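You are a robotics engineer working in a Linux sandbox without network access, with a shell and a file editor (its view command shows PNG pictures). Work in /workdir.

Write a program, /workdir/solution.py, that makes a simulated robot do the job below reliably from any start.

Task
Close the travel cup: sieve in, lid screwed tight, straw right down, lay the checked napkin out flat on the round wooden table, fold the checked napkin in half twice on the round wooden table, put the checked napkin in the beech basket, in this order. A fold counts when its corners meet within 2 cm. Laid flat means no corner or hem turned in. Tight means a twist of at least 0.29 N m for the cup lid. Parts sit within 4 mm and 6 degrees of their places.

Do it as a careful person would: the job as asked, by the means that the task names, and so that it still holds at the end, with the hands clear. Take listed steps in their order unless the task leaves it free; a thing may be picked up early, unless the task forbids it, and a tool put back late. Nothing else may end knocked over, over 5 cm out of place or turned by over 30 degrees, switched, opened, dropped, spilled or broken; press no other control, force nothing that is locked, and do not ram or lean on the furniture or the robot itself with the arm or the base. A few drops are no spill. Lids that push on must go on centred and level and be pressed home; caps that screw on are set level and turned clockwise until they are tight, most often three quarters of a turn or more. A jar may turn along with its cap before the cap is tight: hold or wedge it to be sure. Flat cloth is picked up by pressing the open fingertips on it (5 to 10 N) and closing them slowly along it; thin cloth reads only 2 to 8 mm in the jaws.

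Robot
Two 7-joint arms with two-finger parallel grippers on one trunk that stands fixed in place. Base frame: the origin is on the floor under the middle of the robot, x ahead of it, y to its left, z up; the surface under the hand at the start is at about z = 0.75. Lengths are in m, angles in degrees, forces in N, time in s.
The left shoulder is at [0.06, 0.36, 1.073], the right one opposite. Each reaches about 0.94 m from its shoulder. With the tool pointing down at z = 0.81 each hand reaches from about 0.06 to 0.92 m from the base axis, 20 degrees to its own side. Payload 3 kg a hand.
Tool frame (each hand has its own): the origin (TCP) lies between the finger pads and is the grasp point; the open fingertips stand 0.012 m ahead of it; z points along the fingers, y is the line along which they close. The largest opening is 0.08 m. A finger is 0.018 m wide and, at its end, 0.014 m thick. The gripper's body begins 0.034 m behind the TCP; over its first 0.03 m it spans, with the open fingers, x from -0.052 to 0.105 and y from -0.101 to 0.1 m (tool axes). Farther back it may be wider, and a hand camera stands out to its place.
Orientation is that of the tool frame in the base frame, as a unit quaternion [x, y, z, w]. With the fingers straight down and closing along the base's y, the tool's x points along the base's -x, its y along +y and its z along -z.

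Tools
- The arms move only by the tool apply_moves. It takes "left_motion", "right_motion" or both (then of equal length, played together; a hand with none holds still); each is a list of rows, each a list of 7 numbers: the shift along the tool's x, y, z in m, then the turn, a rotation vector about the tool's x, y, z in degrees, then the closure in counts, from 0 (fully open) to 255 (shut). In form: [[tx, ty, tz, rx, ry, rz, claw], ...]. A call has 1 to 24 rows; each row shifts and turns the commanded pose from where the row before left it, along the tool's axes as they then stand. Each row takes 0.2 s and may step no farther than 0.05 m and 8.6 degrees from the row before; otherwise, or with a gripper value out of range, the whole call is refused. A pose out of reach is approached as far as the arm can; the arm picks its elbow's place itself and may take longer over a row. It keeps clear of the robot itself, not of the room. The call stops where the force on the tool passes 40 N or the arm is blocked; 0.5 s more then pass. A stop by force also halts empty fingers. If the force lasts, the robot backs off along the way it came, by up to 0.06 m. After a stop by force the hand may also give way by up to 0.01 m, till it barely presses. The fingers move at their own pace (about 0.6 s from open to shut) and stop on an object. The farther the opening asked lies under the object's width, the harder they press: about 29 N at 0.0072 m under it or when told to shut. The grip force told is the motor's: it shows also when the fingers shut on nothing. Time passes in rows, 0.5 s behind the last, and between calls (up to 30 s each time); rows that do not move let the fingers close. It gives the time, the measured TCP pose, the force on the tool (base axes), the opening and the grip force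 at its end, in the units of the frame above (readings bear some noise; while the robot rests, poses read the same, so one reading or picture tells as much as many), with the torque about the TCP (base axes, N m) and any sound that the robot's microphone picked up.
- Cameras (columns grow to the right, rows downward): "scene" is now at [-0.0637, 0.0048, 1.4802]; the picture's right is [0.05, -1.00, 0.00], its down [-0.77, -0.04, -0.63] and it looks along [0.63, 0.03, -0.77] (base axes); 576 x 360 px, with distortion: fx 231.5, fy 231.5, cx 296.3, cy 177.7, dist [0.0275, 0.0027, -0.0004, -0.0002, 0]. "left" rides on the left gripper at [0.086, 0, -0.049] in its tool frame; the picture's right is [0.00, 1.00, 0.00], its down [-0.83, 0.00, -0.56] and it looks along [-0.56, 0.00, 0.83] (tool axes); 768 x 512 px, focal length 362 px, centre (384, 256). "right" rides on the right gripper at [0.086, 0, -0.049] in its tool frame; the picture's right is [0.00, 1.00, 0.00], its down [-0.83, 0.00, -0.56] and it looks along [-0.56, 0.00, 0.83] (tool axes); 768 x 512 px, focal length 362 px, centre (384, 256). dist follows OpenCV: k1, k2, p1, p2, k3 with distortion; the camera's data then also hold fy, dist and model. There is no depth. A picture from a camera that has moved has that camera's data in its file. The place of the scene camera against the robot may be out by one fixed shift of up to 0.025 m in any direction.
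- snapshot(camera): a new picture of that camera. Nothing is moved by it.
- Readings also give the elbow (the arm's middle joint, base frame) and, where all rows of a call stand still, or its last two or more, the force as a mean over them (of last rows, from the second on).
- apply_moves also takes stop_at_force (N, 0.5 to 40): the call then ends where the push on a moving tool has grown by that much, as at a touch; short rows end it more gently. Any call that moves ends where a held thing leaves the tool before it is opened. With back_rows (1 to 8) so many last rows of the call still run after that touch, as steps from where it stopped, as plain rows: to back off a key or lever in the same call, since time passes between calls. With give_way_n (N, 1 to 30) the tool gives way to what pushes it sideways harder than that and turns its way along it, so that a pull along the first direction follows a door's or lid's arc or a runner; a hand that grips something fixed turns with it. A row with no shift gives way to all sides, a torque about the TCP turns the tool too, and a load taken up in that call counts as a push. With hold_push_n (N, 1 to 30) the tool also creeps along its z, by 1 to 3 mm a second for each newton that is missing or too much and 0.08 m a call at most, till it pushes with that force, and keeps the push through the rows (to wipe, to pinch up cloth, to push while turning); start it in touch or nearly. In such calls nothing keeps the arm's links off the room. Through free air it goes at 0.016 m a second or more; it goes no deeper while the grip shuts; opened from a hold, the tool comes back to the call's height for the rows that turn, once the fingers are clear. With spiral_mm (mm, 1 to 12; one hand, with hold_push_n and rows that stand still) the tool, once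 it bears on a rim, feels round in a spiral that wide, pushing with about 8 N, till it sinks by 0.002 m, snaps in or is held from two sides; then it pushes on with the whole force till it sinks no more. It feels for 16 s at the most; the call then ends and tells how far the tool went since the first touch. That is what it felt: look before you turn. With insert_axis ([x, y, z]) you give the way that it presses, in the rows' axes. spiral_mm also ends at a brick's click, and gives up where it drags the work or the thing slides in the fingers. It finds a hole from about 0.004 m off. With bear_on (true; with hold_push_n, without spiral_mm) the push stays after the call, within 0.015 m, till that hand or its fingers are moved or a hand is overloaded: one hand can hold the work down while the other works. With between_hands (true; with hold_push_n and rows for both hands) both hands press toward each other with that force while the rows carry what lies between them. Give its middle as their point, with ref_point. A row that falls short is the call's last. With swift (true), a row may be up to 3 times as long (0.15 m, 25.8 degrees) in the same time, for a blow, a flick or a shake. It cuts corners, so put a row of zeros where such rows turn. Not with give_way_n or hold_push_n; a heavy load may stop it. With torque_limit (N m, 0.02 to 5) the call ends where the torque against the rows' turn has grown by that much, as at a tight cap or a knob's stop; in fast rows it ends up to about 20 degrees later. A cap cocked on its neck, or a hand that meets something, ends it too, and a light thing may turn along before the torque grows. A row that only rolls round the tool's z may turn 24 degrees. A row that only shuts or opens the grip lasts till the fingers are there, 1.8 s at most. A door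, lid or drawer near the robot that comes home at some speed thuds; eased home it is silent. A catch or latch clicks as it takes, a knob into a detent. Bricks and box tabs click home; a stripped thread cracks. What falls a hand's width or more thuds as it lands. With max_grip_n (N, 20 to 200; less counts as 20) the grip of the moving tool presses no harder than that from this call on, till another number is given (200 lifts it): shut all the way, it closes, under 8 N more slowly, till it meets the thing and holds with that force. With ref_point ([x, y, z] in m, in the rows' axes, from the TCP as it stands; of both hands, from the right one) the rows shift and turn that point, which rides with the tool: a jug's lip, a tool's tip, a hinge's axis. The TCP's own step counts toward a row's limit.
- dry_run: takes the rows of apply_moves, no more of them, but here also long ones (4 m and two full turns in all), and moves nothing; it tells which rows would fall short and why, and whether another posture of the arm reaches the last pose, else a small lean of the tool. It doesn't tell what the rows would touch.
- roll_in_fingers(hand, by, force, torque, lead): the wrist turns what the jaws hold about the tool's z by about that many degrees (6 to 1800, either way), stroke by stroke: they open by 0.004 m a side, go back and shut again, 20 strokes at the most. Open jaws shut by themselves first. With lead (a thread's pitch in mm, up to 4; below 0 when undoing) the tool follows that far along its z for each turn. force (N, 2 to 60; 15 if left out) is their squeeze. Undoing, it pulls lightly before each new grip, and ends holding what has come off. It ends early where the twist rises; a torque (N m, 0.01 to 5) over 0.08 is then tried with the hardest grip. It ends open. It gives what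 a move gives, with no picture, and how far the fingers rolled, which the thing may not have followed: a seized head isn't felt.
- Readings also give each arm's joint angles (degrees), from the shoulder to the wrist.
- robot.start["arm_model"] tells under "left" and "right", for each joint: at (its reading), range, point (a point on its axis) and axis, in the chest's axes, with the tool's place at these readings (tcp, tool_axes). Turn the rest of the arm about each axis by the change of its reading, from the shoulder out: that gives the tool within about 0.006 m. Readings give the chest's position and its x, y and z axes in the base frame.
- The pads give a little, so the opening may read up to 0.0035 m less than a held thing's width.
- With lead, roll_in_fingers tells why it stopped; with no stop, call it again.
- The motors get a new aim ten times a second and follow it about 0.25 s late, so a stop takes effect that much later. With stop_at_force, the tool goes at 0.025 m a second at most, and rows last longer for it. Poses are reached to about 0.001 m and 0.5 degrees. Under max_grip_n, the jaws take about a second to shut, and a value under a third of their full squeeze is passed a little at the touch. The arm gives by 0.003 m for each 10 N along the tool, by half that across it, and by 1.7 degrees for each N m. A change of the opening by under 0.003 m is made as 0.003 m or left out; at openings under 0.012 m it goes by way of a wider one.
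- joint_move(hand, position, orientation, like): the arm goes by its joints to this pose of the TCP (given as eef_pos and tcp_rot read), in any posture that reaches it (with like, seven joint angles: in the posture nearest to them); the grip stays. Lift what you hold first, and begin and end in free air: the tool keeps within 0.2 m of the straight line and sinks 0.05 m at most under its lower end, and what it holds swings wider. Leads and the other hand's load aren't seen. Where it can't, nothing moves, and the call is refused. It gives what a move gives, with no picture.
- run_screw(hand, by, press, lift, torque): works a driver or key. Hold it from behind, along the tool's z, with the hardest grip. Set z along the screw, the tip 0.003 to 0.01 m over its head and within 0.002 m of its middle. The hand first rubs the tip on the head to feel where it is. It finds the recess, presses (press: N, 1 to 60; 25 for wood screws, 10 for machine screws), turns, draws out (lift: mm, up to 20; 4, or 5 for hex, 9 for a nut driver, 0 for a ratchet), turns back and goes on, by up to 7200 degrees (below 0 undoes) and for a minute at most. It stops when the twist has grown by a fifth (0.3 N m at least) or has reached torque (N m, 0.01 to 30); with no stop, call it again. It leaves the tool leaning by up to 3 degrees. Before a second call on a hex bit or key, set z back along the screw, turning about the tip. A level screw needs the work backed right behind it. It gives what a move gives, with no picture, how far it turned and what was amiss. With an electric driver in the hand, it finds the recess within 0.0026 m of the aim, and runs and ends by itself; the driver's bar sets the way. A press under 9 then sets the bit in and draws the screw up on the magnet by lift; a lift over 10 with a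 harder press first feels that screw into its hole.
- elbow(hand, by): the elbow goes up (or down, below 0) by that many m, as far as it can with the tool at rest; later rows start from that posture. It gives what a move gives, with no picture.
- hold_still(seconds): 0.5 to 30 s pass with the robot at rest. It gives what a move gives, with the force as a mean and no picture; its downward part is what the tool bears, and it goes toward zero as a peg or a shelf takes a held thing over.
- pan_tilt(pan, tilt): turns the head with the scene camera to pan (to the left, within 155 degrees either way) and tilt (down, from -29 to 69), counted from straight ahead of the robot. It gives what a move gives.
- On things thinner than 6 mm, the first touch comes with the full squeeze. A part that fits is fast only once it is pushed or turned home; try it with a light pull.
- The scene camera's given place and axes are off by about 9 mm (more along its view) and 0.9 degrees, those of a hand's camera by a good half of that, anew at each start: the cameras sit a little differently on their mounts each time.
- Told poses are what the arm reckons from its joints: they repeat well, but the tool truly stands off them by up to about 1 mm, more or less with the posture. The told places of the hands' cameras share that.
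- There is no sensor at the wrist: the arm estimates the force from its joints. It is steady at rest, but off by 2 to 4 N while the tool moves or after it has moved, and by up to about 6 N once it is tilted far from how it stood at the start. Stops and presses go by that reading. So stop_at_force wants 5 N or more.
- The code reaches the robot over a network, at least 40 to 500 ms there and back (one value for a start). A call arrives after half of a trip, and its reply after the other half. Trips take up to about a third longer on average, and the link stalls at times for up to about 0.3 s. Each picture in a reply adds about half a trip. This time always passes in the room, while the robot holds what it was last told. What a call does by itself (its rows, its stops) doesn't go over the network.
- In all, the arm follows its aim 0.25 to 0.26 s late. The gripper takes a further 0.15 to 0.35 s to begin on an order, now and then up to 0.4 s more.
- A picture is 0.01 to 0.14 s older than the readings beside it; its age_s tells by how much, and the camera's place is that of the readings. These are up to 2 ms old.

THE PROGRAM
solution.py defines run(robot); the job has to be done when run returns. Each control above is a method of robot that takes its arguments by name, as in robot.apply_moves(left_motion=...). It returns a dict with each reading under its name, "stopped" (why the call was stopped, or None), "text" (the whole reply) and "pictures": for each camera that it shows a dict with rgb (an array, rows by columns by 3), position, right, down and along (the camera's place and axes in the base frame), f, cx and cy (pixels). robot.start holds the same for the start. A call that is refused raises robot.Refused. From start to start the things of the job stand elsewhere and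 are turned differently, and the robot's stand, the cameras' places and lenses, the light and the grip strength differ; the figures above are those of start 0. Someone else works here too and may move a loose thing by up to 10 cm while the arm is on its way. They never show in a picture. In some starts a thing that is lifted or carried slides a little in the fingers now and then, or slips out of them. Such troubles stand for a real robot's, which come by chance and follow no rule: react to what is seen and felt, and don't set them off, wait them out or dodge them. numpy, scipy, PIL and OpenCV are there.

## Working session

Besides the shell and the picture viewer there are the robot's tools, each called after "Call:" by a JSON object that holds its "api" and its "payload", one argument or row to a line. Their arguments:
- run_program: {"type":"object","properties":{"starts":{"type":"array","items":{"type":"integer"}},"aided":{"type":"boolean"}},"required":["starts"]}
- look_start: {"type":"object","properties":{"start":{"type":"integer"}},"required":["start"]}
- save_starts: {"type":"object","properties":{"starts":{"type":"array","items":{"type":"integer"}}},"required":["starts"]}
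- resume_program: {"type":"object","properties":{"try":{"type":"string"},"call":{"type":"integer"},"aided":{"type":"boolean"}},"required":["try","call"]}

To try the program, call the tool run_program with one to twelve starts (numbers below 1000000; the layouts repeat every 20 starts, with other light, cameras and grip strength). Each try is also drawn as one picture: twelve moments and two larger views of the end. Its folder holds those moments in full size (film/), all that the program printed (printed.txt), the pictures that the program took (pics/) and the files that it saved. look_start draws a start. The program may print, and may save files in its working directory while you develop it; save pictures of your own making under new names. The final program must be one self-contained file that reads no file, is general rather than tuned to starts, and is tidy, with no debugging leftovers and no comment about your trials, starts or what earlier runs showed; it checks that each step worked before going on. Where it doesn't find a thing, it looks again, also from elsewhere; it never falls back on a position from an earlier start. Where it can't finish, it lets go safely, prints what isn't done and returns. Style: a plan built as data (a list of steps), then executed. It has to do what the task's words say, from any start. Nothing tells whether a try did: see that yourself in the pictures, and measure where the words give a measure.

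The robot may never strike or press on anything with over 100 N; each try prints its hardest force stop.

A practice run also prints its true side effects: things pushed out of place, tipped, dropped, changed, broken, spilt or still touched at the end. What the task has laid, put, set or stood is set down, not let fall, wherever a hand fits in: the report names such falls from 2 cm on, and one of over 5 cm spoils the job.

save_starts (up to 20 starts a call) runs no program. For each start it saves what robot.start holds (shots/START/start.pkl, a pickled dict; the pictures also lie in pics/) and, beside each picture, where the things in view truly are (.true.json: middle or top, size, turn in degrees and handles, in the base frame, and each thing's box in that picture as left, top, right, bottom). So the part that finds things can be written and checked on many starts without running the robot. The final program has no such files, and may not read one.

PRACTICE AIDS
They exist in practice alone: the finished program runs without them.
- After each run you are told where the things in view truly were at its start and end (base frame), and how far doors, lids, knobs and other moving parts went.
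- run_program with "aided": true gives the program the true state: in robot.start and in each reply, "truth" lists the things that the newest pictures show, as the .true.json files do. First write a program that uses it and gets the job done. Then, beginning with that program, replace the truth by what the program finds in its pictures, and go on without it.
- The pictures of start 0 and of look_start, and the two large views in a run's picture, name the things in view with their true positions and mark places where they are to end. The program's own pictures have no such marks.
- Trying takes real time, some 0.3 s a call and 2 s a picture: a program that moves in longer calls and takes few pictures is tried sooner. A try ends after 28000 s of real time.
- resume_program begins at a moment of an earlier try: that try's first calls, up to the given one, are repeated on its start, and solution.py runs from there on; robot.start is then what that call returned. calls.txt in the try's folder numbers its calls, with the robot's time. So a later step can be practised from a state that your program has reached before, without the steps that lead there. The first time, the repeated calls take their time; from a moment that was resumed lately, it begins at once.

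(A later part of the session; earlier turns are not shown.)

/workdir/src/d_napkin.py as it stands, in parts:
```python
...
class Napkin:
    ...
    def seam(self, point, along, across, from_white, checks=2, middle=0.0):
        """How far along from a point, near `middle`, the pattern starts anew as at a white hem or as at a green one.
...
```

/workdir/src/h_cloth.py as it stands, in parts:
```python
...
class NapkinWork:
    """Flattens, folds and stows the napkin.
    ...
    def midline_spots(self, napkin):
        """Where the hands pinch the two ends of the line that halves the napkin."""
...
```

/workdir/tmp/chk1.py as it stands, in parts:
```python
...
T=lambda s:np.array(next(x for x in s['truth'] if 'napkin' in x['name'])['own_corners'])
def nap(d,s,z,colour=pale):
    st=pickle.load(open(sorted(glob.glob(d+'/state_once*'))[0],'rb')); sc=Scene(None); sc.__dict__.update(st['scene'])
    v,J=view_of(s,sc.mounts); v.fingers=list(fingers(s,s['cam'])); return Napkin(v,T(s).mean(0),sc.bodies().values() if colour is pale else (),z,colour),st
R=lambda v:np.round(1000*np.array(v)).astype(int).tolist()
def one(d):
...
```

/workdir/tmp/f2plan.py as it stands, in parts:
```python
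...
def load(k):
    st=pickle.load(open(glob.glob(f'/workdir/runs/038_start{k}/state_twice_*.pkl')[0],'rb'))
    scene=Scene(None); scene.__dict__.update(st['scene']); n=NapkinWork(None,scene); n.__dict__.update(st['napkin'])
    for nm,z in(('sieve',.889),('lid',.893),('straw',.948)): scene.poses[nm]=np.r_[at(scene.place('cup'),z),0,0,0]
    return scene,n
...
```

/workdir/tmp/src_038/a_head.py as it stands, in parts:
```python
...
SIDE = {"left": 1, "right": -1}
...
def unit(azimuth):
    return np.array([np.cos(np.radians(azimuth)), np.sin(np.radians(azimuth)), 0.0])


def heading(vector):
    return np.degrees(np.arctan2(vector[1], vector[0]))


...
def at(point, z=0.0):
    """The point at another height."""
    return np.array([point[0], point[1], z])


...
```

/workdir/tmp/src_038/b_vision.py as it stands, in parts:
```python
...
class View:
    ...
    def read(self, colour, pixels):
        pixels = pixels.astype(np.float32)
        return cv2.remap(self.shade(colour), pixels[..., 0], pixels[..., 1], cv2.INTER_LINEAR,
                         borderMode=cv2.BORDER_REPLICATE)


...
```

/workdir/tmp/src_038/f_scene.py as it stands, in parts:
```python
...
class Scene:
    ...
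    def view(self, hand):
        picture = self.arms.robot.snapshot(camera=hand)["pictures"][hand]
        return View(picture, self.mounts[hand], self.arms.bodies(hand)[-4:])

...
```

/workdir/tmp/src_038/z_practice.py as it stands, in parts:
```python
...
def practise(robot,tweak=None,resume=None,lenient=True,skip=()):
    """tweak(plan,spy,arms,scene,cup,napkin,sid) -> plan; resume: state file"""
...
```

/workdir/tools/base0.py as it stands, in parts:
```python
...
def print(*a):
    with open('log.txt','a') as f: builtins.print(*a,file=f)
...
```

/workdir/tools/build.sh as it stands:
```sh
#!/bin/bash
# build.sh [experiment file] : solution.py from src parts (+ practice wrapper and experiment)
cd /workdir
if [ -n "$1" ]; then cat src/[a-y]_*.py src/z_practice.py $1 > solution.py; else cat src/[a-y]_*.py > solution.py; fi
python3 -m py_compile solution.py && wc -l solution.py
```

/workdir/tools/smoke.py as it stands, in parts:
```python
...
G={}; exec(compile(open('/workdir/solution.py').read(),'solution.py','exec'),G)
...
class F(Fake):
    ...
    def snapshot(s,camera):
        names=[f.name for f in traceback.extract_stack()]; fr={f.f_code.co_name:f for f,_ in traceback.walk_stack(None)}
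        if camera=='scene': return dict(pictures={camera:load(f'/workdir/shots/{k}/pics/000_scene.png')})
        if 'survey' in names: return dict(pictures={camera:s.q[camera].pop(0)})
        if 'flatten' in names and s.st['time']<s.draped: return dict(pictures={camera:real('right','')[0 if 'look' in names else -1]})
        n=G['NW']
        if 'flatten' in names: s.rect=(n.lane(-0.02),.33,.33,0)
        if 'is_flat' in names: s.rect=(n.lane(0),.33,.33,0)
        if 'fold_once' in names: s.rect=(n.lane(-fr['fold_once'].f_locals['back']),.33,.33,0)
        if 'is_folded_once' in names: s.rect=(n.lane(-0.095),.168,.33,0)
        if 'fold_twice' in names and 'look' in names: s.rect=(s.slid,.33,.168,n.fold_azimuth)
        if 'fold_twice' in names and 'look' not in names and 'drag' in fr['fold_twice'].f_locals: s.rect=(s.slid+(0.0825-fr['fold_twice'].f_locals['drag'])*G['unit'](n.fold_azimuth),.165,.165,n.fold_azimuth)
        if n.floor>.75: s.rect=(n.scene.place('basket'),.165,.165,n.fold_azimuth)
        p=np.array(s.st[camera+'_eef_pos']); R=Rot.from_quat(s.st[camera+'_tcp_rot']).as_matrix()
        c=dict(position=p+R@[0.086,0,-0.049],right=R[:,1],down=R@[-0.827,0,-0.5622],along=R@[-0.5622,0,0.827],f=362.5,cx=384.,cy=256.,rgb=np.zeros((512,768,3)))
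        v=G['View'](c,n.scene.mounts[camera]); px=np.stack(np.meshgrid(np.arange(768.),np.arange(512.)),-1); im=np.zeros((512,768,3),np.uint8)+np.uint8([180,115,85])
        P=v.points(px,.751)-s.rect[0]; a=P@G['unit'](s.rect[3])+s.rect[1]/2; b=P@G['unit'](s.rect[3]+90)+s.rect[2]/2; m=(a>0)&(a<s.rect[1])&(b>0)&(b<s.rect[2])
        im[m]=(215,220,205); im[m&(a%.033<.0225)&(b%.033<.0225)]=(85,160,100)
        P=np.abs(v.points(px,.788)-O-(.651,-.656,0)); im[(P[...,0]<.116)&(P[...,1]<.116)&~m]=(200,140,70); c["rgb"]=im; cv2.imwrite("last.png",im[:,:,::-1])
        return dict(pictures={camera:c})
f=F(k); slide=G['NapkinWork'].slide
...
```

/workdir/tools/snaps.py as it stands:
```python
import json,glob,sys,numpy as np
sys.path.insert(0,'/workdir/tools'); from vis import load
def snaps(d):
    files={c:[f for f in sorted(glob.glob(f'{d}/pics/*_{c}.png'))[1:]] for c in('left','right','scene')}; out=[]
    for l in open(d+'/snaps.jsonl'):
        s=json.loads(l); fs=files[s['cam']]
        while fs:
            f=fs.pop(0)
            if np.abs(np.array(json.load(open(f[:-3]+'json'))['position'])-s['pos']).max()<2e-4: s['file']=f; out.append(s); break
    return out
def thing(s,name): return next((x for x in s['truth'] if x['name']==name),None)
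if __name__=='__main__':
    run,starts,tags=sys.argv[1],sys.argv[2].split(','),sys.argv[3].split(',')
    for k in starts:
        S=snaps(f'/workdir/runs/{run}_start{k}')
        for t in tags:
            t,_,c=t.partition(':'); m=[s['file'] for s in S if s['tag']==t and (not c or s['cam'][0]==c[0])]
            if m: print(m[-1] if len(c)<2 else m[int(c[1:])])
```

```bash
cd /workdir; cat src/e_arms.py; cat tmp/x38.py 2>/dev/null | head -60; ls tmp/x3*.py; cat tools/smoke_cup.py | head -70
```

```text
# ---------------------------------------------------------------- the arms
#
# A waypoint is a dict. "to" and "z" give the grasp point and "by" shifts it; "azimuth" is the direction in which
# the hand's camera stands out and "turn" changes it; "lean" is the level vector, in degrees, toward which the
# fingers lean from straight down; "jaws" is the opening; "rows" is the least number of rows to take.

SHOULDER = {"left": np.array([0.06, 0.36, 1.073]), "right": np.array([0.06, -0.36, 1.073])}
MID_AZIMUTH = {"left": 100.0, "right": 240.0}
CAMERA_PLACE, CAMERA_TILT = np.array([0.086, 0.0, -0.049]), 34.2
OPEN, LEVEL = 0.08, np.zeros(3)
LEANS = sorted(range(-35, 66), key=abs)
PARK = {"left": dict(to=(0.42, 0.30, 1.08), azimuth=110, lean=LEVEL, jaws=OPEN),
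        "right": dict(to=(0.50, -0.55, 1.08), azimuth=200, lean=LEVEL, jaws=OPEN)}
# Joint angles of the right arm: its elbow up as usual, out of the left arm's way, and inward for work at the table's edge.
ELBOW_UP, ELBOW_OUT = [0, 0, 0, 135, 0, 55, -90], [-85, 40, 55, 145, -80, 40, -41]
ELBOW_IN = [5, 20, -50, 148, 90, 65, -72]


def tool_axes(azimuth, lean):
    upright = np.stack([unit(azimuth), unit(azimuth - 90), -UP], 1)
    return cv2.Rodrigues(np.radians([lean[1], -lean[0], 0.0]))[0] @ upright


def hand_boxes(jaws):
    """The hand as boxes in the tool's axes, each with its least and greatest x, y and z; the last four are fingers."""
    y = jaws / 2
    return np.array([[-.031, .031, -.102, .102, -.11, -.034], [-.053, 0, -.019, .019, -.085, -.043],
                     [.068, .106, -.016, .016, -.075, -.034], [0, .08, -.008, .008, -.10, -.05],
                     [-.046, .046, -.02, .02, -.3, -.1], [-.036, .036, -.036, .036, -.3, -.1],
                     [-.02, .02, -.046, .046, -.3, -.1],
                     [-.01, .01, y, y + .015, -.01, .012], [-.012, .012, y, y + .026, -.034, -.008],
                     [-.01, .01, -y - .015, -y, -.01, .012], [-.012, .012, -y - .026, -y, -.034, -.008]])


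def clearance(points, pose):
    """How near the hand at a full waypoint comes to any of the points, up to 3 cm; below zero inside it."""
    local = (points - pose["to"]) @ tool_axes(pose["azimuth"], pose["lean"])
    local = local[((local > (-0.085, -0.135, -0.33)) & (local < (0.14, 0.135, 0.045))).all(1), None]
    boxes = hand_boxes(pose.get("jaws", OPEN))
    return box_distance(np.maximum(boxes[:, 0::2] - local, local - boxes[:, 1::2])).min(initial=0.03)


def spare_reach(hand, pose):
    """How far the wrist at a full waypoint stays from the far and the near end of the arm's reach."""
    fingers = tool_axes(pose["azimuth"], pose["lean"])[:, 2]
    wrist = pose["to"] - 0.207 * fingers - SHOULDER[hand]
    along = wrist @ fingers
    stretch = np.hypot(along, np.sqrt(max(wrist @ wrist - along ** 2, 0)) - 0.088)
    return min(0.719 - stretch, stretch - 0.215)


def reaching(hand, place, azimuth, toward=None, spare=0.008, lean=LEVEL):
    """The waypoint at a place with the least further lean, along `toward`, that leaves the arm reach to spare."""
    toward = normed(at(place - SHOULDER[hand])) if toward is None else toward
    best = (-np.inf, None)
    for angle in LEANS:
        pose = dict(to=place, azimuth=azimuth, lean=lean + angle * toward)
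        best = max(best, (spare_reach(hand, pose), pose), key=lambda pair: pair[0])
        if best[0] >= spare:
            break
    return best[1]


def within_reach(hand, pose):
    """The waypoint, shifted level toward or away from the shoulder if the arm would not get there."""
    outward = normed(at(pose["to"] - SHOULDER[hand]))
    poses = [dict(pose, to=pose["to"] + 0.01 * shift * outward) for shift in sorted(range(-30, 20), key=abs)]
    return next((shifted for shifted in poses if spare_reach(hand, shifted) > 0.02), pose)


def looking_at(target, distance, azimuth, lean=0.0, above=12.0):
    """The waypoint from which the hand's camera sees the target that many degrees above its picture's middle."""
    angle = np.radians(CAMERA_TILT - above)
    sight = CAMERA_PLACE + distance * np.array([-np.sin(angle), 0, np.cos(angle)])
    lean = lean * unit(azimuth)
    return dict(to=target - tool_axes(azimuth, lean) @ sight, azimuth=azimuth, lean=lean)


class Arms:
    """Leads the hands through waypoints and keeps track of what they were last told."""

    def __init__(self, robot):
        self.robot, self.state = robot, robot.start
        self.aim = {hand: self.measured(hand) for hand in HANDS}

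    def place(self, hand):
        return np.array(self.state[hand + "_eef_pos"])

    def axes(self, hand):
        return Rotation.from_quat(self.state[hand + "_tcp_rot"]).as_matrix()

    def width(self, hand):
        return self.state[hand + "_width"]

    def measured(self, hand):
        """The hand's state as a vector: place, azimuth, lean and opening."""
        camera, _, fingers = self.axes(hand).T
        lean = normed(fingers[:2]) * np.degrees(np.arctan2(length(fingers[:2]), -fingers[2]))
        azimuth = heading(Rotation.from_rotvec([-lean[1], lean[0], 0], degrees=True).apply(camera))
        return np.r_[self.place(hand), wrap(azimuth, MID_AZIMUTH[hand]), lean, self.width(hand)]

    def bodies(self, hand):
        """The corners of the hand's boxes, where they now are."""
        corners = [list(itertools.product(*box.reshape(3, 2))) for box in hand_boxes(self.width(hand))]
        return self.place(hand) + np.array(corners) @ self.axes(hand).T

    @staticmethod
    def waypoint(aim):
        return dict(to=aim[:3], azimuth=aim[3], lean=at(aim[4:6]), jaws=aim[6])

    @staticmethod
    def advanced(hand, before, way):
        """The aim at a waypoint; the hand leans further where the arm would not get there otherwise."""
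        aim = before.copy()
        to = way.get("to", ())
        aim[:len(to)] = to
        aim[2] = way.get("z", aim[2])
        aim[:3] += way.get("by", 0)
        aim[3] = wrap(way.get("azimuth", aim[3]), MID_AZIMUTH[hand]) + way.get("turn", 0)
        aim[4:6] = way.get("lean", aim[4:6])[:2]
        aim[6] = way.get("jaws", aim[6])
        if length((aim - before)[:3]) > 0.005:
            aim[4:6] = reaching(hand, aim[:3], aim[3], spare=0.001, lean=at(aim[4:6]))["lean"][:2]
        return aim

    def paths(self, ways, step=0.04, turn=8):
        """The aims, row by row, that take the hands through their waypoints together."""
        paths = {hand: [self.aim[hand]] for hand in ways}
        for stage in itertools.zip_longest(*ways.values(), fillvalue={}):
            goals = [self.advanced(hand, paths[hand][-1], way) for hand, way in zip(ways, stage)]
            changes = np.array([goal - paths[hand][-1] for hand, goal in zip(ways, goals)])
            rows = max(max(way.get("rows", 1) for way in stage), length(changes[:, :3]).max() / step,
                       (np.abs(changes[:, 3]) + length(changes[:, 4:6])).max() / turn)
            for hand, goal in zip(ways, goals):
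                paths[hand] += list(np.linspace(paths[hand][-1], goal, int(np.ceil(rows - 1e-6)) + 1)[1:])
        return paths

    @staticmethod
    def row(before, after):
        axes = tool_axes(before[3], before[4:6])
        turn = Rotation.from_matrix(axes.T @ tool_axes(after[3], after[4:6])).as_rotvec(degrees=True)
        return np.r_[axes.T @ (after - before)[:3], turn].tolist() + [round(255 * (1 - np.clip(after[6] / OPEN, 0, 1)))]

    def aim_after(self, hand, path, push):
        """What the hand is told once a call along this path has ended."""
        now, stop, aim = self.measured(hand), self.state["stopped"], path[-1].copy()
        if stop:
            row = re.search(r"row (\d+)", stop)
            last = min(int(row.group(1)), len(path) - 1) if row else len(path) - 1
            aim, step = path[last].copy(), path[last] - path[last - 1]
            if "row's line" in stop and step[:3].any():
                aim[:6] += step[:6] * ((now - aim)[:3] @ step[:3]) / (step[:3] @ step[:3])
            else:
                aim[:6] = now[:6]
        elif push:
            fingers = tool_axes(aim[3], aim[4:6])[:, 2]
            aim[:3] += fingers * ((now - aim)[:3] @ fingers + 0.0003 * push)
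        elif length(self.state[hand + "_force"]) < 8:
            for part, tolerance in ((slice(0, 3), 0.0016), (slice(3, 6), 1.0)):
                if np.abs(now - aim)[part].max() > tolerance:
                    aim[part] = now[part]
        return aim

    def feel(self, ways, step=0.04, turn=8, **options):
        """Move the hands, each through its list of waypoints; returns why they were stopped, or None."""
        return self.follow(self.paths(ways, step, turn), **options)

    def follow(self, paths, **options):
        for first in range(0, max(map(len, paths.values())) - 1, 24):
            parts = {hand: path[first:first + 25] for hand, path in paths.items()}
            motions = {hand + "_motion": list(map(self.row, part, part[1:])) for hand, part in parts.items()}
            self.state = self.robot.apply_moves(**motions, **options)
            for hand, part in parts.items():
                self.aim[hand] = self.aim_after(hand, part, options.get("hold_push_n"))
            if self.state["stopped"]:
                return self.state["stopped"]
        return None

    def press(self, ways, push, step=0.04, turn=8, **options):
        """As `feel`, bearing down with that force all the way, and going on from wherever a jolt ends the move."""
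        paths, weights = self.paths(ways, step, turn), np.array([1, 1, 0, 0.002, 0.002, 0.002, 1])
        for _ in range(5):
            if not self.follow(paths, hold_push_n=push, **options):
                return
            done = min(length((np.array(path[:-1]) - self.aim[hand]) * weights).argmin() for hand, path in paths.items())
            for hand, path in paths.items():
                rise = (self.aim[hand] - path[done]) * (weights == 0)
                paths[hand] = [self.aim[hand]] + [aim + rise for aim in path[done + 1:]]
        raise Failed("the fingers keep catching on the cloth")

    def move(self, ways, step=0.04, turn=8, **options):
        """As `feel`, for moves that have to arrive."""
        goals = {hand: path[-1] for hand, path in self.paths(ways, step, turn).items()}
        stop = self.feel(ways, step, turn, **options)
        if stop:
            raise Failed("a move was stopped: " + stop.split(";")[0])
        for hand, goal in goals.items():
            if length((self.place(hand) - goal[:3])[:2 if "hold_push_n" in options else 3]) > 0.012:
                raise Failed(f"the {hand} hand fell short of its place")

    def swing(self, hand, like, waypoint=None):
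        """Bring an arm into the posture nearest to these joint angles, with its hand at a waypoint or where it is."""
        aim = self.aim[hand] = self.advanced(hand, self.aim[hand], waypoint or {})
        orientation = Rotation.from_matrix(tool_axes(aim[3], aim[4:6])).as_quat()
        try:
            self.state = self.robot.joint_move(hand=hand, position=aim[:3].tolist(), orientation=orientation.tolist(),
                                               like=like)
        finally:
            aim[:6] = self.measured(hand)[:6]

    def go(self, hand, *way, **options):
        self.move({hand: way}, **options)

    def each(self, hands, *way, **options):
        """Move several hands through the same waypoints."""
        self.move({hand: way for hand in hands}, **options)


C0=[(-.05,-.046,.8),(-.05,-.015,.8,4),(-.05,.03,.8,6),(-.05,.03,.8)]
C1=[(-.05,-.046,.8),(-.05,-.015,.8,4),(-.05,.03,10,6),(-.05,.03,10)]
C2=[(-.05,-.046,.8),(-.05,-.022,.8,3),(-.05,.005,12,4),(-.05,.03,16,4),(-.05,.03,16)]
# unroll stroke, wipe (hands, height), order of strokes
V={0:(C0,'',0,'mlr'),2:(C1,'',0,'mlr'),3:(C2,'',0,'mlr'),6:(C1,'r',.016,'mlr'),8:(C0,'lr',.016,'mlr'),14:(C1,'lr',.011,'mlr'),
   1:(C1,'',0,'rlr'),4:(C0,'',0,'rlr'),5:(C2,'',0,'mlr'),9:(C1,'lr',.021,'mlr'),10:(C1,'',0,'mlr'),15:(C0,'r',.011,'mlr')}
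def virtual(scene):
    ob=scene.obstacles
    def obstacles(*but):
        keep=dict(scene.poses); real=ob(*but)
        if 'cup' not in keep: return real
        for nm,z in(('sieve',.889),('lid',.893),('straw',.948)): scene.poses[nm]=np.r_[at(scene.place('cup'),z),0,0,0]
        both=np.vstack([ob(*but),real[real[:,2]>.9]]); scene.poses.update(keep); return both
    scene.obstacles=obstacles; scene.watch=lambda *a:None
def tweak(plan,spy,arms,scene,cup,n,sid):
    unroll,wipe,height,order=V[sid]; virtual(scene); K={}
    def rel(tag,hand='right'):
        scene.view(hand); T=spy.T if spy.T is not None else np.zeros((4,3)); f=unit(K['az']); log('REL',tag,mm([[(p-T[0])@f,(p-T[0])@np.cross(UP,f),p[2]-.751] for p in T[1:]]),'A',mm((T[0]+spy.O-K['place'])@f))
    def lay_flap(place,azimuth,half):
        K.update(place=place,az=azimuth,half=half,i=0); forward=unit(azimuth)
        def hands(along,z,**more): return side_by_side(place+along*forward,z,azimuth,half,4,3,**more)
        arms.move(by_hand(hands(-.001,TOUCH+.005),hands(0,TOUCH+.003,rows=2)),step=.015)
        arms.press({h:[dict(rows=4)] for h in HANDS},6); rel('pinned')
        W=[h for h in HANDS if h[0] in wipe and clearance(scene.obstacles(),dict(hands(.075,TOUCH+.02)[h],jaws=.06))>.003]; log('WIPE',W)
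        J={h:.06 if h in W else .04 for h in HANDS}
        arms.press({h:[dict(jaws=J[h],by=(J[h]/2-.001)*forward+.001*UP,rows=5),dict(rows=2)] for h in HANDS},6); rel('open'); scene.view('left')
        if W:
            arms.move({h:[hands(.029+a,TOUCH+.004+b*height,jaws=.06,rows=2)[h] for a,b in((0,.25),(.012,.65),(.028,1),(.045,1.1))] for h in W},step=.015); rel('wiped'); scene.view('left')
        arms.move({h:[dict(by=.005*UP,rows=2),dict(z=TOUCH+.06)] for h in HANDS},step=.015)
        n.lift_off()
    def stroke(place,azimuth,stances):
        i=K['i']; K['i']+=1; forward=unit(azimuth); place=K['place']+{'m':0,'l':K['half']-.005,'r':-K['half']}[order[i]]*unit(azimuth+90)
        def stance(z,behind,ahead,pitch,rows=1):
            slope,jaws=np.sin(np.radians(pitch)),ahead-behind
            shift=(behind+jaws/2-.012*slope)*forward+(jaws/2+.01)*abs(slope)*UP
            return dict(to=at(place,z)+shift,azimuth=azimuth-90,lean=pitch*forward,jaws=jaws,rows=rows)
        n.land({'right':stance(TOUCH+.003,*unroll[0])},n.STROKE_PUSH); rel(order[i]+'0')
        z=arms.aim['right'][2]-stance(0,*unroll[0])['to'][2]
        for j,part in enumerate((unroll[1:2],unroll[2:],n.IRON)):
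            arms.press({'right':[stance(z,*k) for k in part]},n.STROKE_PUSH); z=arms.aim['right'][2]-stance(0,*part[-1])['to'][2]; rel(order[i]+str(j+1))
        arms.go('right',dict(by=.01*UP),dict(z=TOUCH+.06)); rel(order[i]+'up')
        if i<2: scene.view_from('right',looking_at(K['place']+.02*forward,.24,270,10,10))
    def cg(hands=HANDS):
        if not all(.0008<arms.width(h)<.016 for h in hands): raise Failed('the cloth is not in the jaws')
        if n.loose_corner is not None: scene.view('right')
    take=n.take_at_edge
    def tk(edge,inward):
        log('EDGE',mm(edge-spy.O),round(inward)); scene.view_from('right',looking_at(edge+.03*unit(inward),.3,inward+90,24,10)); take(edge,inward)
    n.lay_flap,n.stroke,n.check_grip,n.take_at_edge=lay_flap,stroke,cg,tk
    return plan
def run(robot): practise(robot,tweak,skip=SKIP)
SKIP=('sieve','lid','straw','even')
tmp/x32.py
tmp/x33.py
tmp/x34.py
tmp/x35.py
tmp/x36.py
tmp/x38.py
"""cup steps on the kinematic fake with stubbed perception"""
import sys,os,traceback,time; sys.path.insert(0,'/workdir/tools')
import numpy as np; from fake import Fake
from scipy.spatial.transform import Rotation as Rot
import kin
os.chdir('/workdir/tmp/dry'); G={}; exec(compile(open('/workdir/solution.py').read(),'solution.py','exec'),G); globals().update({k:v for k,v in G.items() if not k.startswith('__')})
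k=int(sys.argv[1]); O=np.r_[SHIFT[k],0]
class F(Fake):
    turned=0
    def apply_moves(s,**kw):
        r=super().apply_moves(**kw); fr={f.f_code.co_name:f for f,_ in traceback.walk_stack(sys._getframe())}; r['stopped']=None
        if r['right_width']<0.003: s.st['right_width']=r['right_width']=GRIPS[cup.held or fr.get('pick',fr.get('screw_lid')).f_locals.get('name','lid')].width
        if r['left_width']<0.003: s.st['left_width']=r['left_width']=.052
        if 'lower' in fr and fr['lower'].f_locals['force']>5:
            z=SEATED[cup.held]-GRIPS[cup.held].depth
            if r['right_eef_pos'][2]<z: s.st['right_eef_pos'][2]=z; r['stopped']='touch'
        if 'torque_limit' in kw:
            s.turned+=1
            if s.turned>4: r['stopped']='torque'; s.st['right_ft_torque']=[0,0,1.2]
        for h in HANDS:
            if h+'_motion' in kw:
                p=np.array(r[h+'_eef_pos']); R=Rot.from_quat(r[h+'_tcp_rot']).as_matrix(); print(h[0],mm(p-O),'f',np.round(R[:,2],2),'az',round(heading(R[:,0])),'w',round(r[h+'_width'],3),list(fr)[3:6]) if len(sys.argv)>2 else 0
                if h=='left':
                    q0=np.array(s.q); 
                    for t in range(3): q0,e=kin.ik(h,p,R,q0)
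                    s.q=q0; print('  left ik',round(e,4),np.round(q0).astype(int),'elbow',np.round(kin.fk(h,q0)[2][3],2))
        return r
f=F(k); f.q=f.start['left_joint angles']; arms=Arms(f); scene=Scene(arms); cup=CupWork(arms,scene)
for n,p in dict(cup=(.611,-.141),sieve=(.708,-.143),lid=(.611,-.054),straw=(.711,-.056),tray=(.656,-.101),basket=(.651,-.656),table=(.833,-.381)).items(): scene.note(n,np.r_[at(p,STANDING[n])+O,0,0,0])
class V: position=np.zeros(3)
G['Scene'].view=lambda s,h:V(); G['Scene'].refind=lambda *a,**k:True
G['trace']=lambda v,n,p,t=0:Fit(np.r_[p,0,0,0],np.ones(1)); G['find']=lambda v,n,p,r,z:Fit(np.r_[p,0,0,0],np.ones(1))
G['straw_end']=lambda v,p,i:arms.place('right')-.171*UP+(0.002,0,0); G['fit']=lambda v,s,p,sl:Fit(p,np.ones(2))
scene.travel('left',PARK['left']); t=time.time()
print(execute(make_plan(scene,cup,NapkinWork(arms,scene))[1:5],(Failed,)),f.st['time'],time.time()-t)
```

```bash
cd /workdir; python3 - <<'E'
s=open('tools/smoke.py').read()
old=s[s.index("        if 'is_folded_once' in names"):s.index("        if n.floor>.75")]
new='''        if 'strip_hems' in names: s.rect=(n.scene.napkin_place if s.rect[1]>.2 else s.rect[0],.168,.33,0)
        if 'fold_twice' in names and 'look' in names and 'packet' not in names: s.rect=(s.slid,.33,.168,n.fold_azimuth)
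        if 'see_far_corners' in names and s.rect[1]>.2: s.rect=(n.scene.napkin_place+0.0825*G['unit'](n.fold_azimuth),.165,.165,n.fold_azimuth)
'''
open('tools/smoke.py','w').write(s.replace(old,new))
E
cat > tmp/x39.py <<'E'

def tweak(plan,spy,arms,scene,cup,n,sid):
    take=n.take_up
    def tk(spots,closing,push):
        take(spots,closing,push)
        if any(f.name=='fold_once' for f in traceback.extract_stack()): scene.view('left'); scene.view('right')
    n.take_up=tk
    if sid in AGAIN:
        i=next(i for i,s in enumerate(plan) if 'flat' in s.name); plan.insert(i,plan[i])
    return plan
AGAIN=(3,8,14)
SKIP=()
def run(robot): practise(robot,tweak,skip=SKIP)
E
tools/build.sh tmp/x39.py; for k in 0 5 9 10; do (python3 tools/smoke.py $k > tmp/sm$k.txt 2>&1 &) ; done; sleep 100; tail -n 25 tmp/sm0.txt; nproc
```

```text
1942 solution.py

robot time 238 cpu 34
NEAR l:follow<travel<land<take_up<tk<fold_once (0.0095, '[550,-211,835]')
NEAR l:follow<land<take_up<tk<fold_once (0.0075, '[550,-211,767]')
NEAR r:follow<land<take_up<tk<fold_once (0.0065, '[550,-521,777]')
NEAR l:follow<press<land<take_up<tk<fold_once (0.0075, '[550,-211,767]')
NEAR r:follow<press<land<take_up<tk<fold_once (0.0065, '[550,-521,767]')
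NEAR l:follow<take_up<tk<fold_once (0.0078, '[550,-211,767]')
NEAR r:follow<take_up<tk<fold_once (0.0065, '[550,-521,767]')
NEAR l:follow<carry<fold_once (0.01, '[550,-212,851]')
NEAR r:follow<carry<fold_once (0.009, '[550,-520,796]')
NEAR r:follow<land<draw_top<even_out<fold_once (0.0128, '[515,-503,767]')
NEAR r:follow<press<land<draw_top<even_out<fold_once (0.0128, '[515,-503,767]')
NEAR r:follow<draw_top<even_out<fold_once (0.0128, '[518,-503,767]')
2
```

```bash
cd /workdir; sleep 20; for k in 0 5 9 10; do echo == $k; grep -v NEAR tmp/sm$k.txt | cut -c1-200 | head; done; grep -v "^#" tmp/dry/log.txt | cut -c1-160 | head -80
```

```text
== 0

robot time 238 cpu 34
== 5

robot time 252 cpu 39
== 9

robot time 248 cpu 37
== 10

REACH right -0.012 [ 0.391 -0.61   0.851] ['stow', 'lay_in_basket', 'go', 'move', 'feel', 'follow', 'call']

robot time 238 cpu 36
SAY 5
STEP find the things 0
SAY 9
STEP find the things 0
SAY undone 0 t 3
SAY 10
STEP lay the napkin out flat 1
STEP find the things 0
SAY 0
STEP find the things 0
SAY undone 0 t 3
STEP lay the napkin out flat 1
SAY undone 0 t 3
SAY undone 0 t 3
STEP lay the napkin out flat 1
STEP lay the napkin out flat 1
STEP fold the napkin once 5
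STEP fold the napkin once 5
STEP fold the napkin once 5
STEP fold the napkin once 7
HEMS [21,12] 0.9
HEMS [20,12] 0.9
HEMS [20,12] 0.9
HEMS [21,12] 0.9
HEMS [5,12] 0.9
HEMS [4,2] 0.9
HEMS [4,2] 0.9
HEMS [4,2] 0.9
STEP fold the napkin twice 32
HEMS [4,12] 0.9
HEMS [5,2] 0.9
HEMS [4,2] 0.9
HEMS [5,2] 0.9
STEP fold the napkin twice 30
HEMS [20,12] 0.9
HEMS [20,12] 0.9
HEMS [4,12] 0.9
HEMS [4,2] 0.9
HEMS [4,2] 0.9
HEMS [4,2] 0.9
STEP fold the napkin twice 39
HEMS [20,12] 0.9
HEMS [20,12] 0.9
HEMS [4,12] 0.9
HEMS [4,2] 0.9
HEMS [4,2] 0.9
HEMS [4,2] 0.9
STEP fold the napkin twice 30
HEMS [20,12] 0.9
HEMS [20,12] 0.9
HEMS [20,12] 0.9
HEMS [4,13] 0.9
HEMS [21,12] 0.9
HEMS [4,3] 0.9
STEP put the napkin in the basket 103
HEMS [4,12] 0.9
HEMS [4,2] 0.9
SAY undone 0 t 238
HEMS [20,13] 0.9
HEMS [20,12] 0.9
HEMS [4,13] 0.9
HEMS [4,2] 0.9
STEP put the napkin in the basket 111
HEMS [4,3] 0.9
STEP put the napkin in the basket 103
HEMS [20,12] 0.9
HEMS [20,12] 0.9
HEMS [4,2] 0.9
SAY undone 0 t 238
HEMS [5,2] 0.9
SAY undone 0 t 248
HEMS [3,13] 0.9
HEMS [4,2] 0.9
STEP put the napkin in the basket 112
HEMS [4,2] 0.9
SAY undone 0 t 252
```

```bash
cd /workdir; cat tmp/chk1.py; sed -n 1,60p tmp/phase4.py; cat tmp/phase.py | head -40
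```

```text
import sys,re; exec(open('/workdir/tmp/phase.py').read().split("if __name__")[0])
from multiprocessing import Pool
def fingers(s,hand):
    corners=[list(itertools.product(*box.reshape(3,2))) for box in hand_boxes(s[hand+'_width'])]
    return (np.array(s[hand+'_eef_pos'])+np.array(corners)@Rotation.from_quat(s[hand+'_tcp_rot']).as_matrix().T)[-4:]
T=lambda s:np.array(next(x for x in s['truth'] if 'napkin' in x['name'])['own_corners'])
def nap(d,s,z,colour=pale):
    st=pickle.load(open(sorted(glob.glob(d+'/state_once*'))[0],'rb')); sc=Scene(None); sc.__dict__.update(st['scene'])
    v,J=view_of(s,sc.mounts); v.fingers=list(fingers(s,s['cam'])); return Napkin(v,T(s).mean(0),sc.bodies().values() if colour is pale else (),z,colour),st
R=lambda v:np.round(1000*np.array(v)).astype(int).tolist()
def one(d):
    try:
        S=snaps(d); out=d[-11:]
        s=[s for s in S if 'is_flat' in s['tag']][-1]; n,st=nap(d,s,.751); az=st['napkin']['azimuth']; q=n.quad(az); t=T(s)
        x=next(x for x in s['truth'] if 'napkin' in x['name'])
        out+=f" flat {x['lies_open']} top{x['top_z']} gaps{R([length(n.outline-c).min() for c in q])} sides{R(length(q-np.roll(q,-1,0)))} true{R(length(t-np.roll(t,-1,0)))} z{R(t[:,2]-.751)}"
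        s=[s for s in S if 'is_folded_once' in s['tag'] or 'strip_hems' in s['tag']][0]; n,st=nap(d,s,.752); q=n.quad(az); t=T(s)
        left=heading(q[0]-q[1]); H=n.hems(q[0],(left+90,left+180),(True,True))+n.hems(q[1],(left+90,left),(True,False))
        out+=f" | F1 {R((t[3]-t[0])[:2])}{R((t[2]-t[1])[:2])} len{R(length(q-np.roll(q,-1,0))[[3,1]])} h{R([h.short for h in H])}"
    except Exception as e: out+=' '+repr(e)[:40]
    return out.replace(', ',',')
if __name__=='__main__':
    with Pool(8) as p: print('\n'.join(p.map(one,sorted(sum([glob.glob(f'/workdir/runs/{r}_start*') for r in sys.argv[1:]],[])))))
import sys,re; exec(open('/workdir/tmp/phase.py').read().split("if __name__")[0])
def fingers(s,hand):
    corners=[list(itertools.product(*box.reshape(3,2))) for box in hand_boxes(s[hand+'_width'])]
    return (np.array(s[hand+'_eef_pos'])+np.array(corners)@Rotation.from_quat(s[hand+'_tcp_rot']).as_matrix().T)[-4:]
def stripe(view,point,along,across,ra,rc):
    s,t=np.meshgrid(np.arange(*ra,.0005),np.arange(*rc,.001))
    px=view.pixels(point+s[...,None]*along+t[...,None]*across); ok=view.shows(px); tone=view.read(green,px)
    tone=np.where(ok,tone,np.nan); tone=np.nan_to_num(tone-np.nanmean(tone,1,keepdims=True))
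    w=-np.sum(tone*np.exp(2j*np.pi*s/CHECK)); return np.angle(w)/(2*np.pi)*CHECK,abs(w)/np.abs(tone).sum(),ok.mean()
for k in '0 2 1 15 5 9 4 14 3 6'.split():
    d=f'/workdir/runs/038_start{k}'; S=snaps(d); T=lambda s:np.array(next(x for x in s['truth'] if 'napkin' in x['name'])['own_corners']); M=pickle.load(open(glob.glob(d+'/state_twice*')[0],'rb'))['scene']['mounts']
    pin=next(s for s in S if 'rel<lay' in s['tag']); c=np.array(pin['right_eef_pos']); f=unit(heading(np.array(pin['left_eef_pos'])-c)-90); fin=[s for s in S if 'packet' in s['tag']][0]
    out=[]
    for s,h in((pin,'right'),(next(s for s in S if s['tag'].startswith('lay_flap')),'left')):
        v,J=view_of(s,M); v.fingers=list(fingers(s,h)); c=np.array(pin[h+'_eef_pos'])
        for ra,rc in(((-.056,-.023),(-.008,.016)),((-.062,-.029),(-.008,.025)),((-.085,-.019),(-.008,.025))):
            st,q,ok=stripe(v,at(c,.754),f,-SIDE[h]*np.cross(UP,f),ra,rc); e=wrap(st-STRIPE/2,.06,CHECK); out.append(f"{1000*(e-(T(pin)[0]-np.array(pin['right_eef_pos']))@f):4.0f} q{q:.2f} {ok:.1f}")
    print(f'{k:>2}',' | '.join(out),'final',np.round(1000*(T(fin)[1:3]-T(fin)[0])@f),np.round(1000*(T(fin)[2,2]-.751)))
import sys,pickle,glob,json,numpy as np
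sys.path.insert(0,'/workdir/tools')
src=''.join(open(f).read() for f in sorted(glob.glob('/workdir/src/[a-y]_*.py')))
exec(src)
from snaps import snaps
def view_of(s,mounts):
    J=json.load(open(s['file'][:-3]+'json')); J['rgb']=cv2.imread(s['file'])[...,::-1].copy()
    for k in('position','right','down','along'): J[k]=np.array(J[k])
    return View(J,mounts[s['cam']]),J
def ortho(s,mounts,c,az,z=.753,ra=(-.13,.11),rc=(-.05,.2)):
    v,J=view_of(s,mounts); a,b=np.meshgrid(np.arange(*ra,.0008),np.arange(rc[1],rc[0],-.0008))
    P=at(c,z)+a[...,None]*unit(az)+b[...,None]*unit(az+90); px=v.pixels(P).astype(np.float32)
    im=cv2.remap(J['rgb'][...,::-1].copy(),px[...,0],px[...,1],cv2.INTER_LINEAR)
    x=next((x for x in s['truth'] if 'napkin' in x['name']),None)
    if x:
        for n,p in zip('ABCD',np.array(x['own_corners'])):
            q=(int(((p-c)@unit(az)-ra[0])/.0008),int((rc[1]-(p-c)@unit(az+90))/.0008)); cv2.circle(im,q,2,(0,0,255),-1); cv2.putText(im,n,q,0,.4,(255,0,0),1)
    return im
if __name__=='__main__':
    rows=[]
    for k in sys.argv[2:]:
        d=f'/workdir/runs/{sys.argv[1]}_start{k}'; S=snaps(d); M=pickle.load(open(glob.glob(d+'/state_twice*')[0],'rb'))['scene']['mounts']
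        pin=next(s for s in S if 'rel<lay' in s['tag']); c=np.array(pin['right_eef_pos']); az=heading(np.array(pin['left_eef_pos'])-c)-90
        L=[s for s in S if s['tag'].startswith('fold_twice') and s['cam']=='right'][:1]+[pin]+[s for s in S if 'rel<stroke' in s['tag']][:1]+[s for s in S if s['tag'].startswith('stroke')][:2]+[s for s in S if 'packet' in s['tag']][:1]
        T=[ortho(s,M,c,az) for s in L]
        for t,s in zip(T,L): cv2.putText(t,f"{k} {s['call']}",(2,12),0,.45,(0,255,255),1); cv2.line(t,(162,0),(162,312),(0,255,255),1)
        rows.append(np.hstack(T))
    cv2.imwrite('/workdir/tmp/m.png',np.vstack(rows))
```

```bash
cd /workdir; cat > tmp/phase5.py <<'E'
exec(open('/workdir/tmp/chk1.py').read().split("def one(d)")[0])
for k in '0 2 1 15 5 9 4 14 3 6'.split():
    d=f'/workdir/runs/038_start{k}'; S=snaps(d); st=pickle.load(open(glob.glob(d+'/state_twice*')[0],'rb')); M=st['scene']['mounts']; W=st['napkin']['white']
    pin=next(s for s in S if 'rel<lay' in s['tag']); c=np.array(pin['right_eef_pos']); az=heading(np.array(pin['left_eef_pos'])-c)-90; f=unit(az); fin=[s for s in S if 'packet' in s['tag']][0]
    out=[]
    for s,h in((pin,'right'),(next(s for s in S if s['tag'].startswith('lay_flap')),'left')):
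        n,_=nap(d,s,.753); inward=unit(az-90*SIDE[h]); behind=at(pin[h+'_eef_pos'],.754)-.04*f-.011*inward
        hem=-n.seam(behind,-f,inward,not W['left'],1,-.101); out.append(f"flap {1000*(hem-.04):.0f} pred {1000*(hem-(T(pin)[0]-behind)@f):4.0f}")
    print(f'{k:>2}',W,' | '.join(out),'final',np.round(1000*(T(fin)[1:3]-T(fin)[0])@f))
    s=[s for s in S if s['cam']=='right' and ('is_flat' in s['tag'] or 'look<fold_once' in s['tag'])][-1]; n,st=nap(d,s,.751); nw=NapkinWork(None,None); nw.azimuth=st['napkin']['azimuth']; sp=nw.midline_spots(n); t=T(s)
    print('    mid',R(sp['left']['to']-(t[0]+t[3])/2)[:2],R(sp['right']['to']-(t[1]+t[2])/2)[:2])
E
python3 tmp/phase5.py; python3 tmp/chk1.py 037 038 | cut -c1-12,100-
```

```text
 0 {'far': np.True_, 'left': np.True_} flap 49 pred  -16 | flap 65 pred   -0 final [-14. -12.]
    mid [-1, -12] [-2, 11]
 2 {'far': np.True_, 'left': np.True_} flap 48 pred  -20 | flap 49 pred  -18 final [-18. -17.]
    mid [0, -9] [-1, 13]
 1 {'far': np.True_, 'left': np.True_} flap 48 pred  -16 | flap 49 pred  -16 final [-12. -16.]
    mid [-3, -7] [-2, 13]
15 {'far': np.True_, 'left': np.True_} flap 52 pred   -9 | flap 66 pred    5 final [-10. -12.]
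    mid [-4, -10] [-2, 14]
 5 {'far': np.True_, 'left': np.True_} flap 49 pred  -13 | flap 66 pred    4 final [ -6. -14.]
    mid [-5, -12] [-2, 10]
 9 {'far': np.True_, 'left': np.True_} flap 48 pred   -7 | flap 66 pred   11 final [-2. -8.]
    mid [-2, -12] [-2, 10]
 4 {'far': np.True_, 'left': np.True_} flap 65 pred   -5 | flap 59 pred  -11 final [-2. -4.]
    mid [0, -8] [1, 11]
14 {'far': np.True_, 'left': np.True_} flap 67 pred   -1 | flap 65 pred   -3 final [ 0. -3.]
    mid [-2, -9] [1, 13]
 3 {'far': np.True_, 'left': np.True_} flap 67 pred    5 | flap 74 pred   13 final [3. 7.]
    mid [-1, -9] [0, 12]
 6 {'far': np.True_, 'left': np.True_} flap 67 pred    1 | flap 65 pred   -0 final [4. 8.]
    mid [-1, -10] [-1, 13]
/037_start0 ] | F1 [-8,3][19,1] len[173,171] h[-2,3,22,0]
/037_start1 ] | F1 [-6,-6][-7,-8] len[175,175] h[1,1,1,10]
037_start10 0] | F1 [-7,-8][-4,-8] len[176,174] h[1,1,2,9]
037_start14 ] | F1 [-7,-7][-1,-8] len[172,170] h[1,1,2,9]
037_start15 ] | F1 [-3,-7][-5,-10] len[177,172] h[1,1,3,11]
/037_start2 ] | F1 [-7,-7][-4,-8] len[174,173] h[0,2,2,9]
/037_start3  | F1 [-5,-5][-5,-7] len[172,170] h[0,0,1,8]
/037_start4 ] | F1 [-6,-6][-3,-8] len[175,174] h[1,2,2,9]
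/037_start5 ] | F1 [-6,-7][-5,-9] len[173,173] h[0,-2,3,9]
/037_start6 ] | F1 [-6,-8][-6,-9] len[172,171] h[0,1,2,9]
/037_start8 ] | F1 [-7,-6][-5,-8] len[171,169] h[0,2,1,9]
/037_start9 ] | F1 [-7,-5][-4,-9] len[177,177] h[1,1,3,9]
/038_start0 ] | F1 [-7,-6][-3,-8] len[174,171] h[1,1,2,8]
/038_start1 ] | F1 [-5,-11][-3,-11] len[177,174] h[0,-1,3,11]
038_start10 0] | F1 [-25,-11][18,3] len[177,173] h[-1,4,22,0]
038_start14 ] | F1 [-6,-10][-4,-8] len[171,170] h[1,2,2,10]
038_start15 ] | F1 [-2,-10][-5,-9] len[176,174] h[0,2,3,10]
/038_start2 ] | F1 [-4,-8][-1,-9] len[171,172] h[1,2,2,10]
/038_start3 ] | F1 [-5,-6][0,-9] len[172,169] h[1,1,2,9]
/038_start4 ] | F1 [-6,-4][-4,-8] len[175,173] h[1,1,3,9]
/038_start5 ] | F1 [-6,-7][-5,-10] len[173,173] h[1,-1,2,10]
/038_start6 ] | F1 [-6,-9][-4,-8] len[172,170] h[0,2,2,10]
/038_start8 
/038_start9 0] | F1 [-9,-6][-4,-9] len[177,177] h[0,1,0,10]
```

```bash
cd /workdir; cp -r src tmp/src_039; tools/build.sh tmp/x39.py
```

```text
1942 solution.py
```

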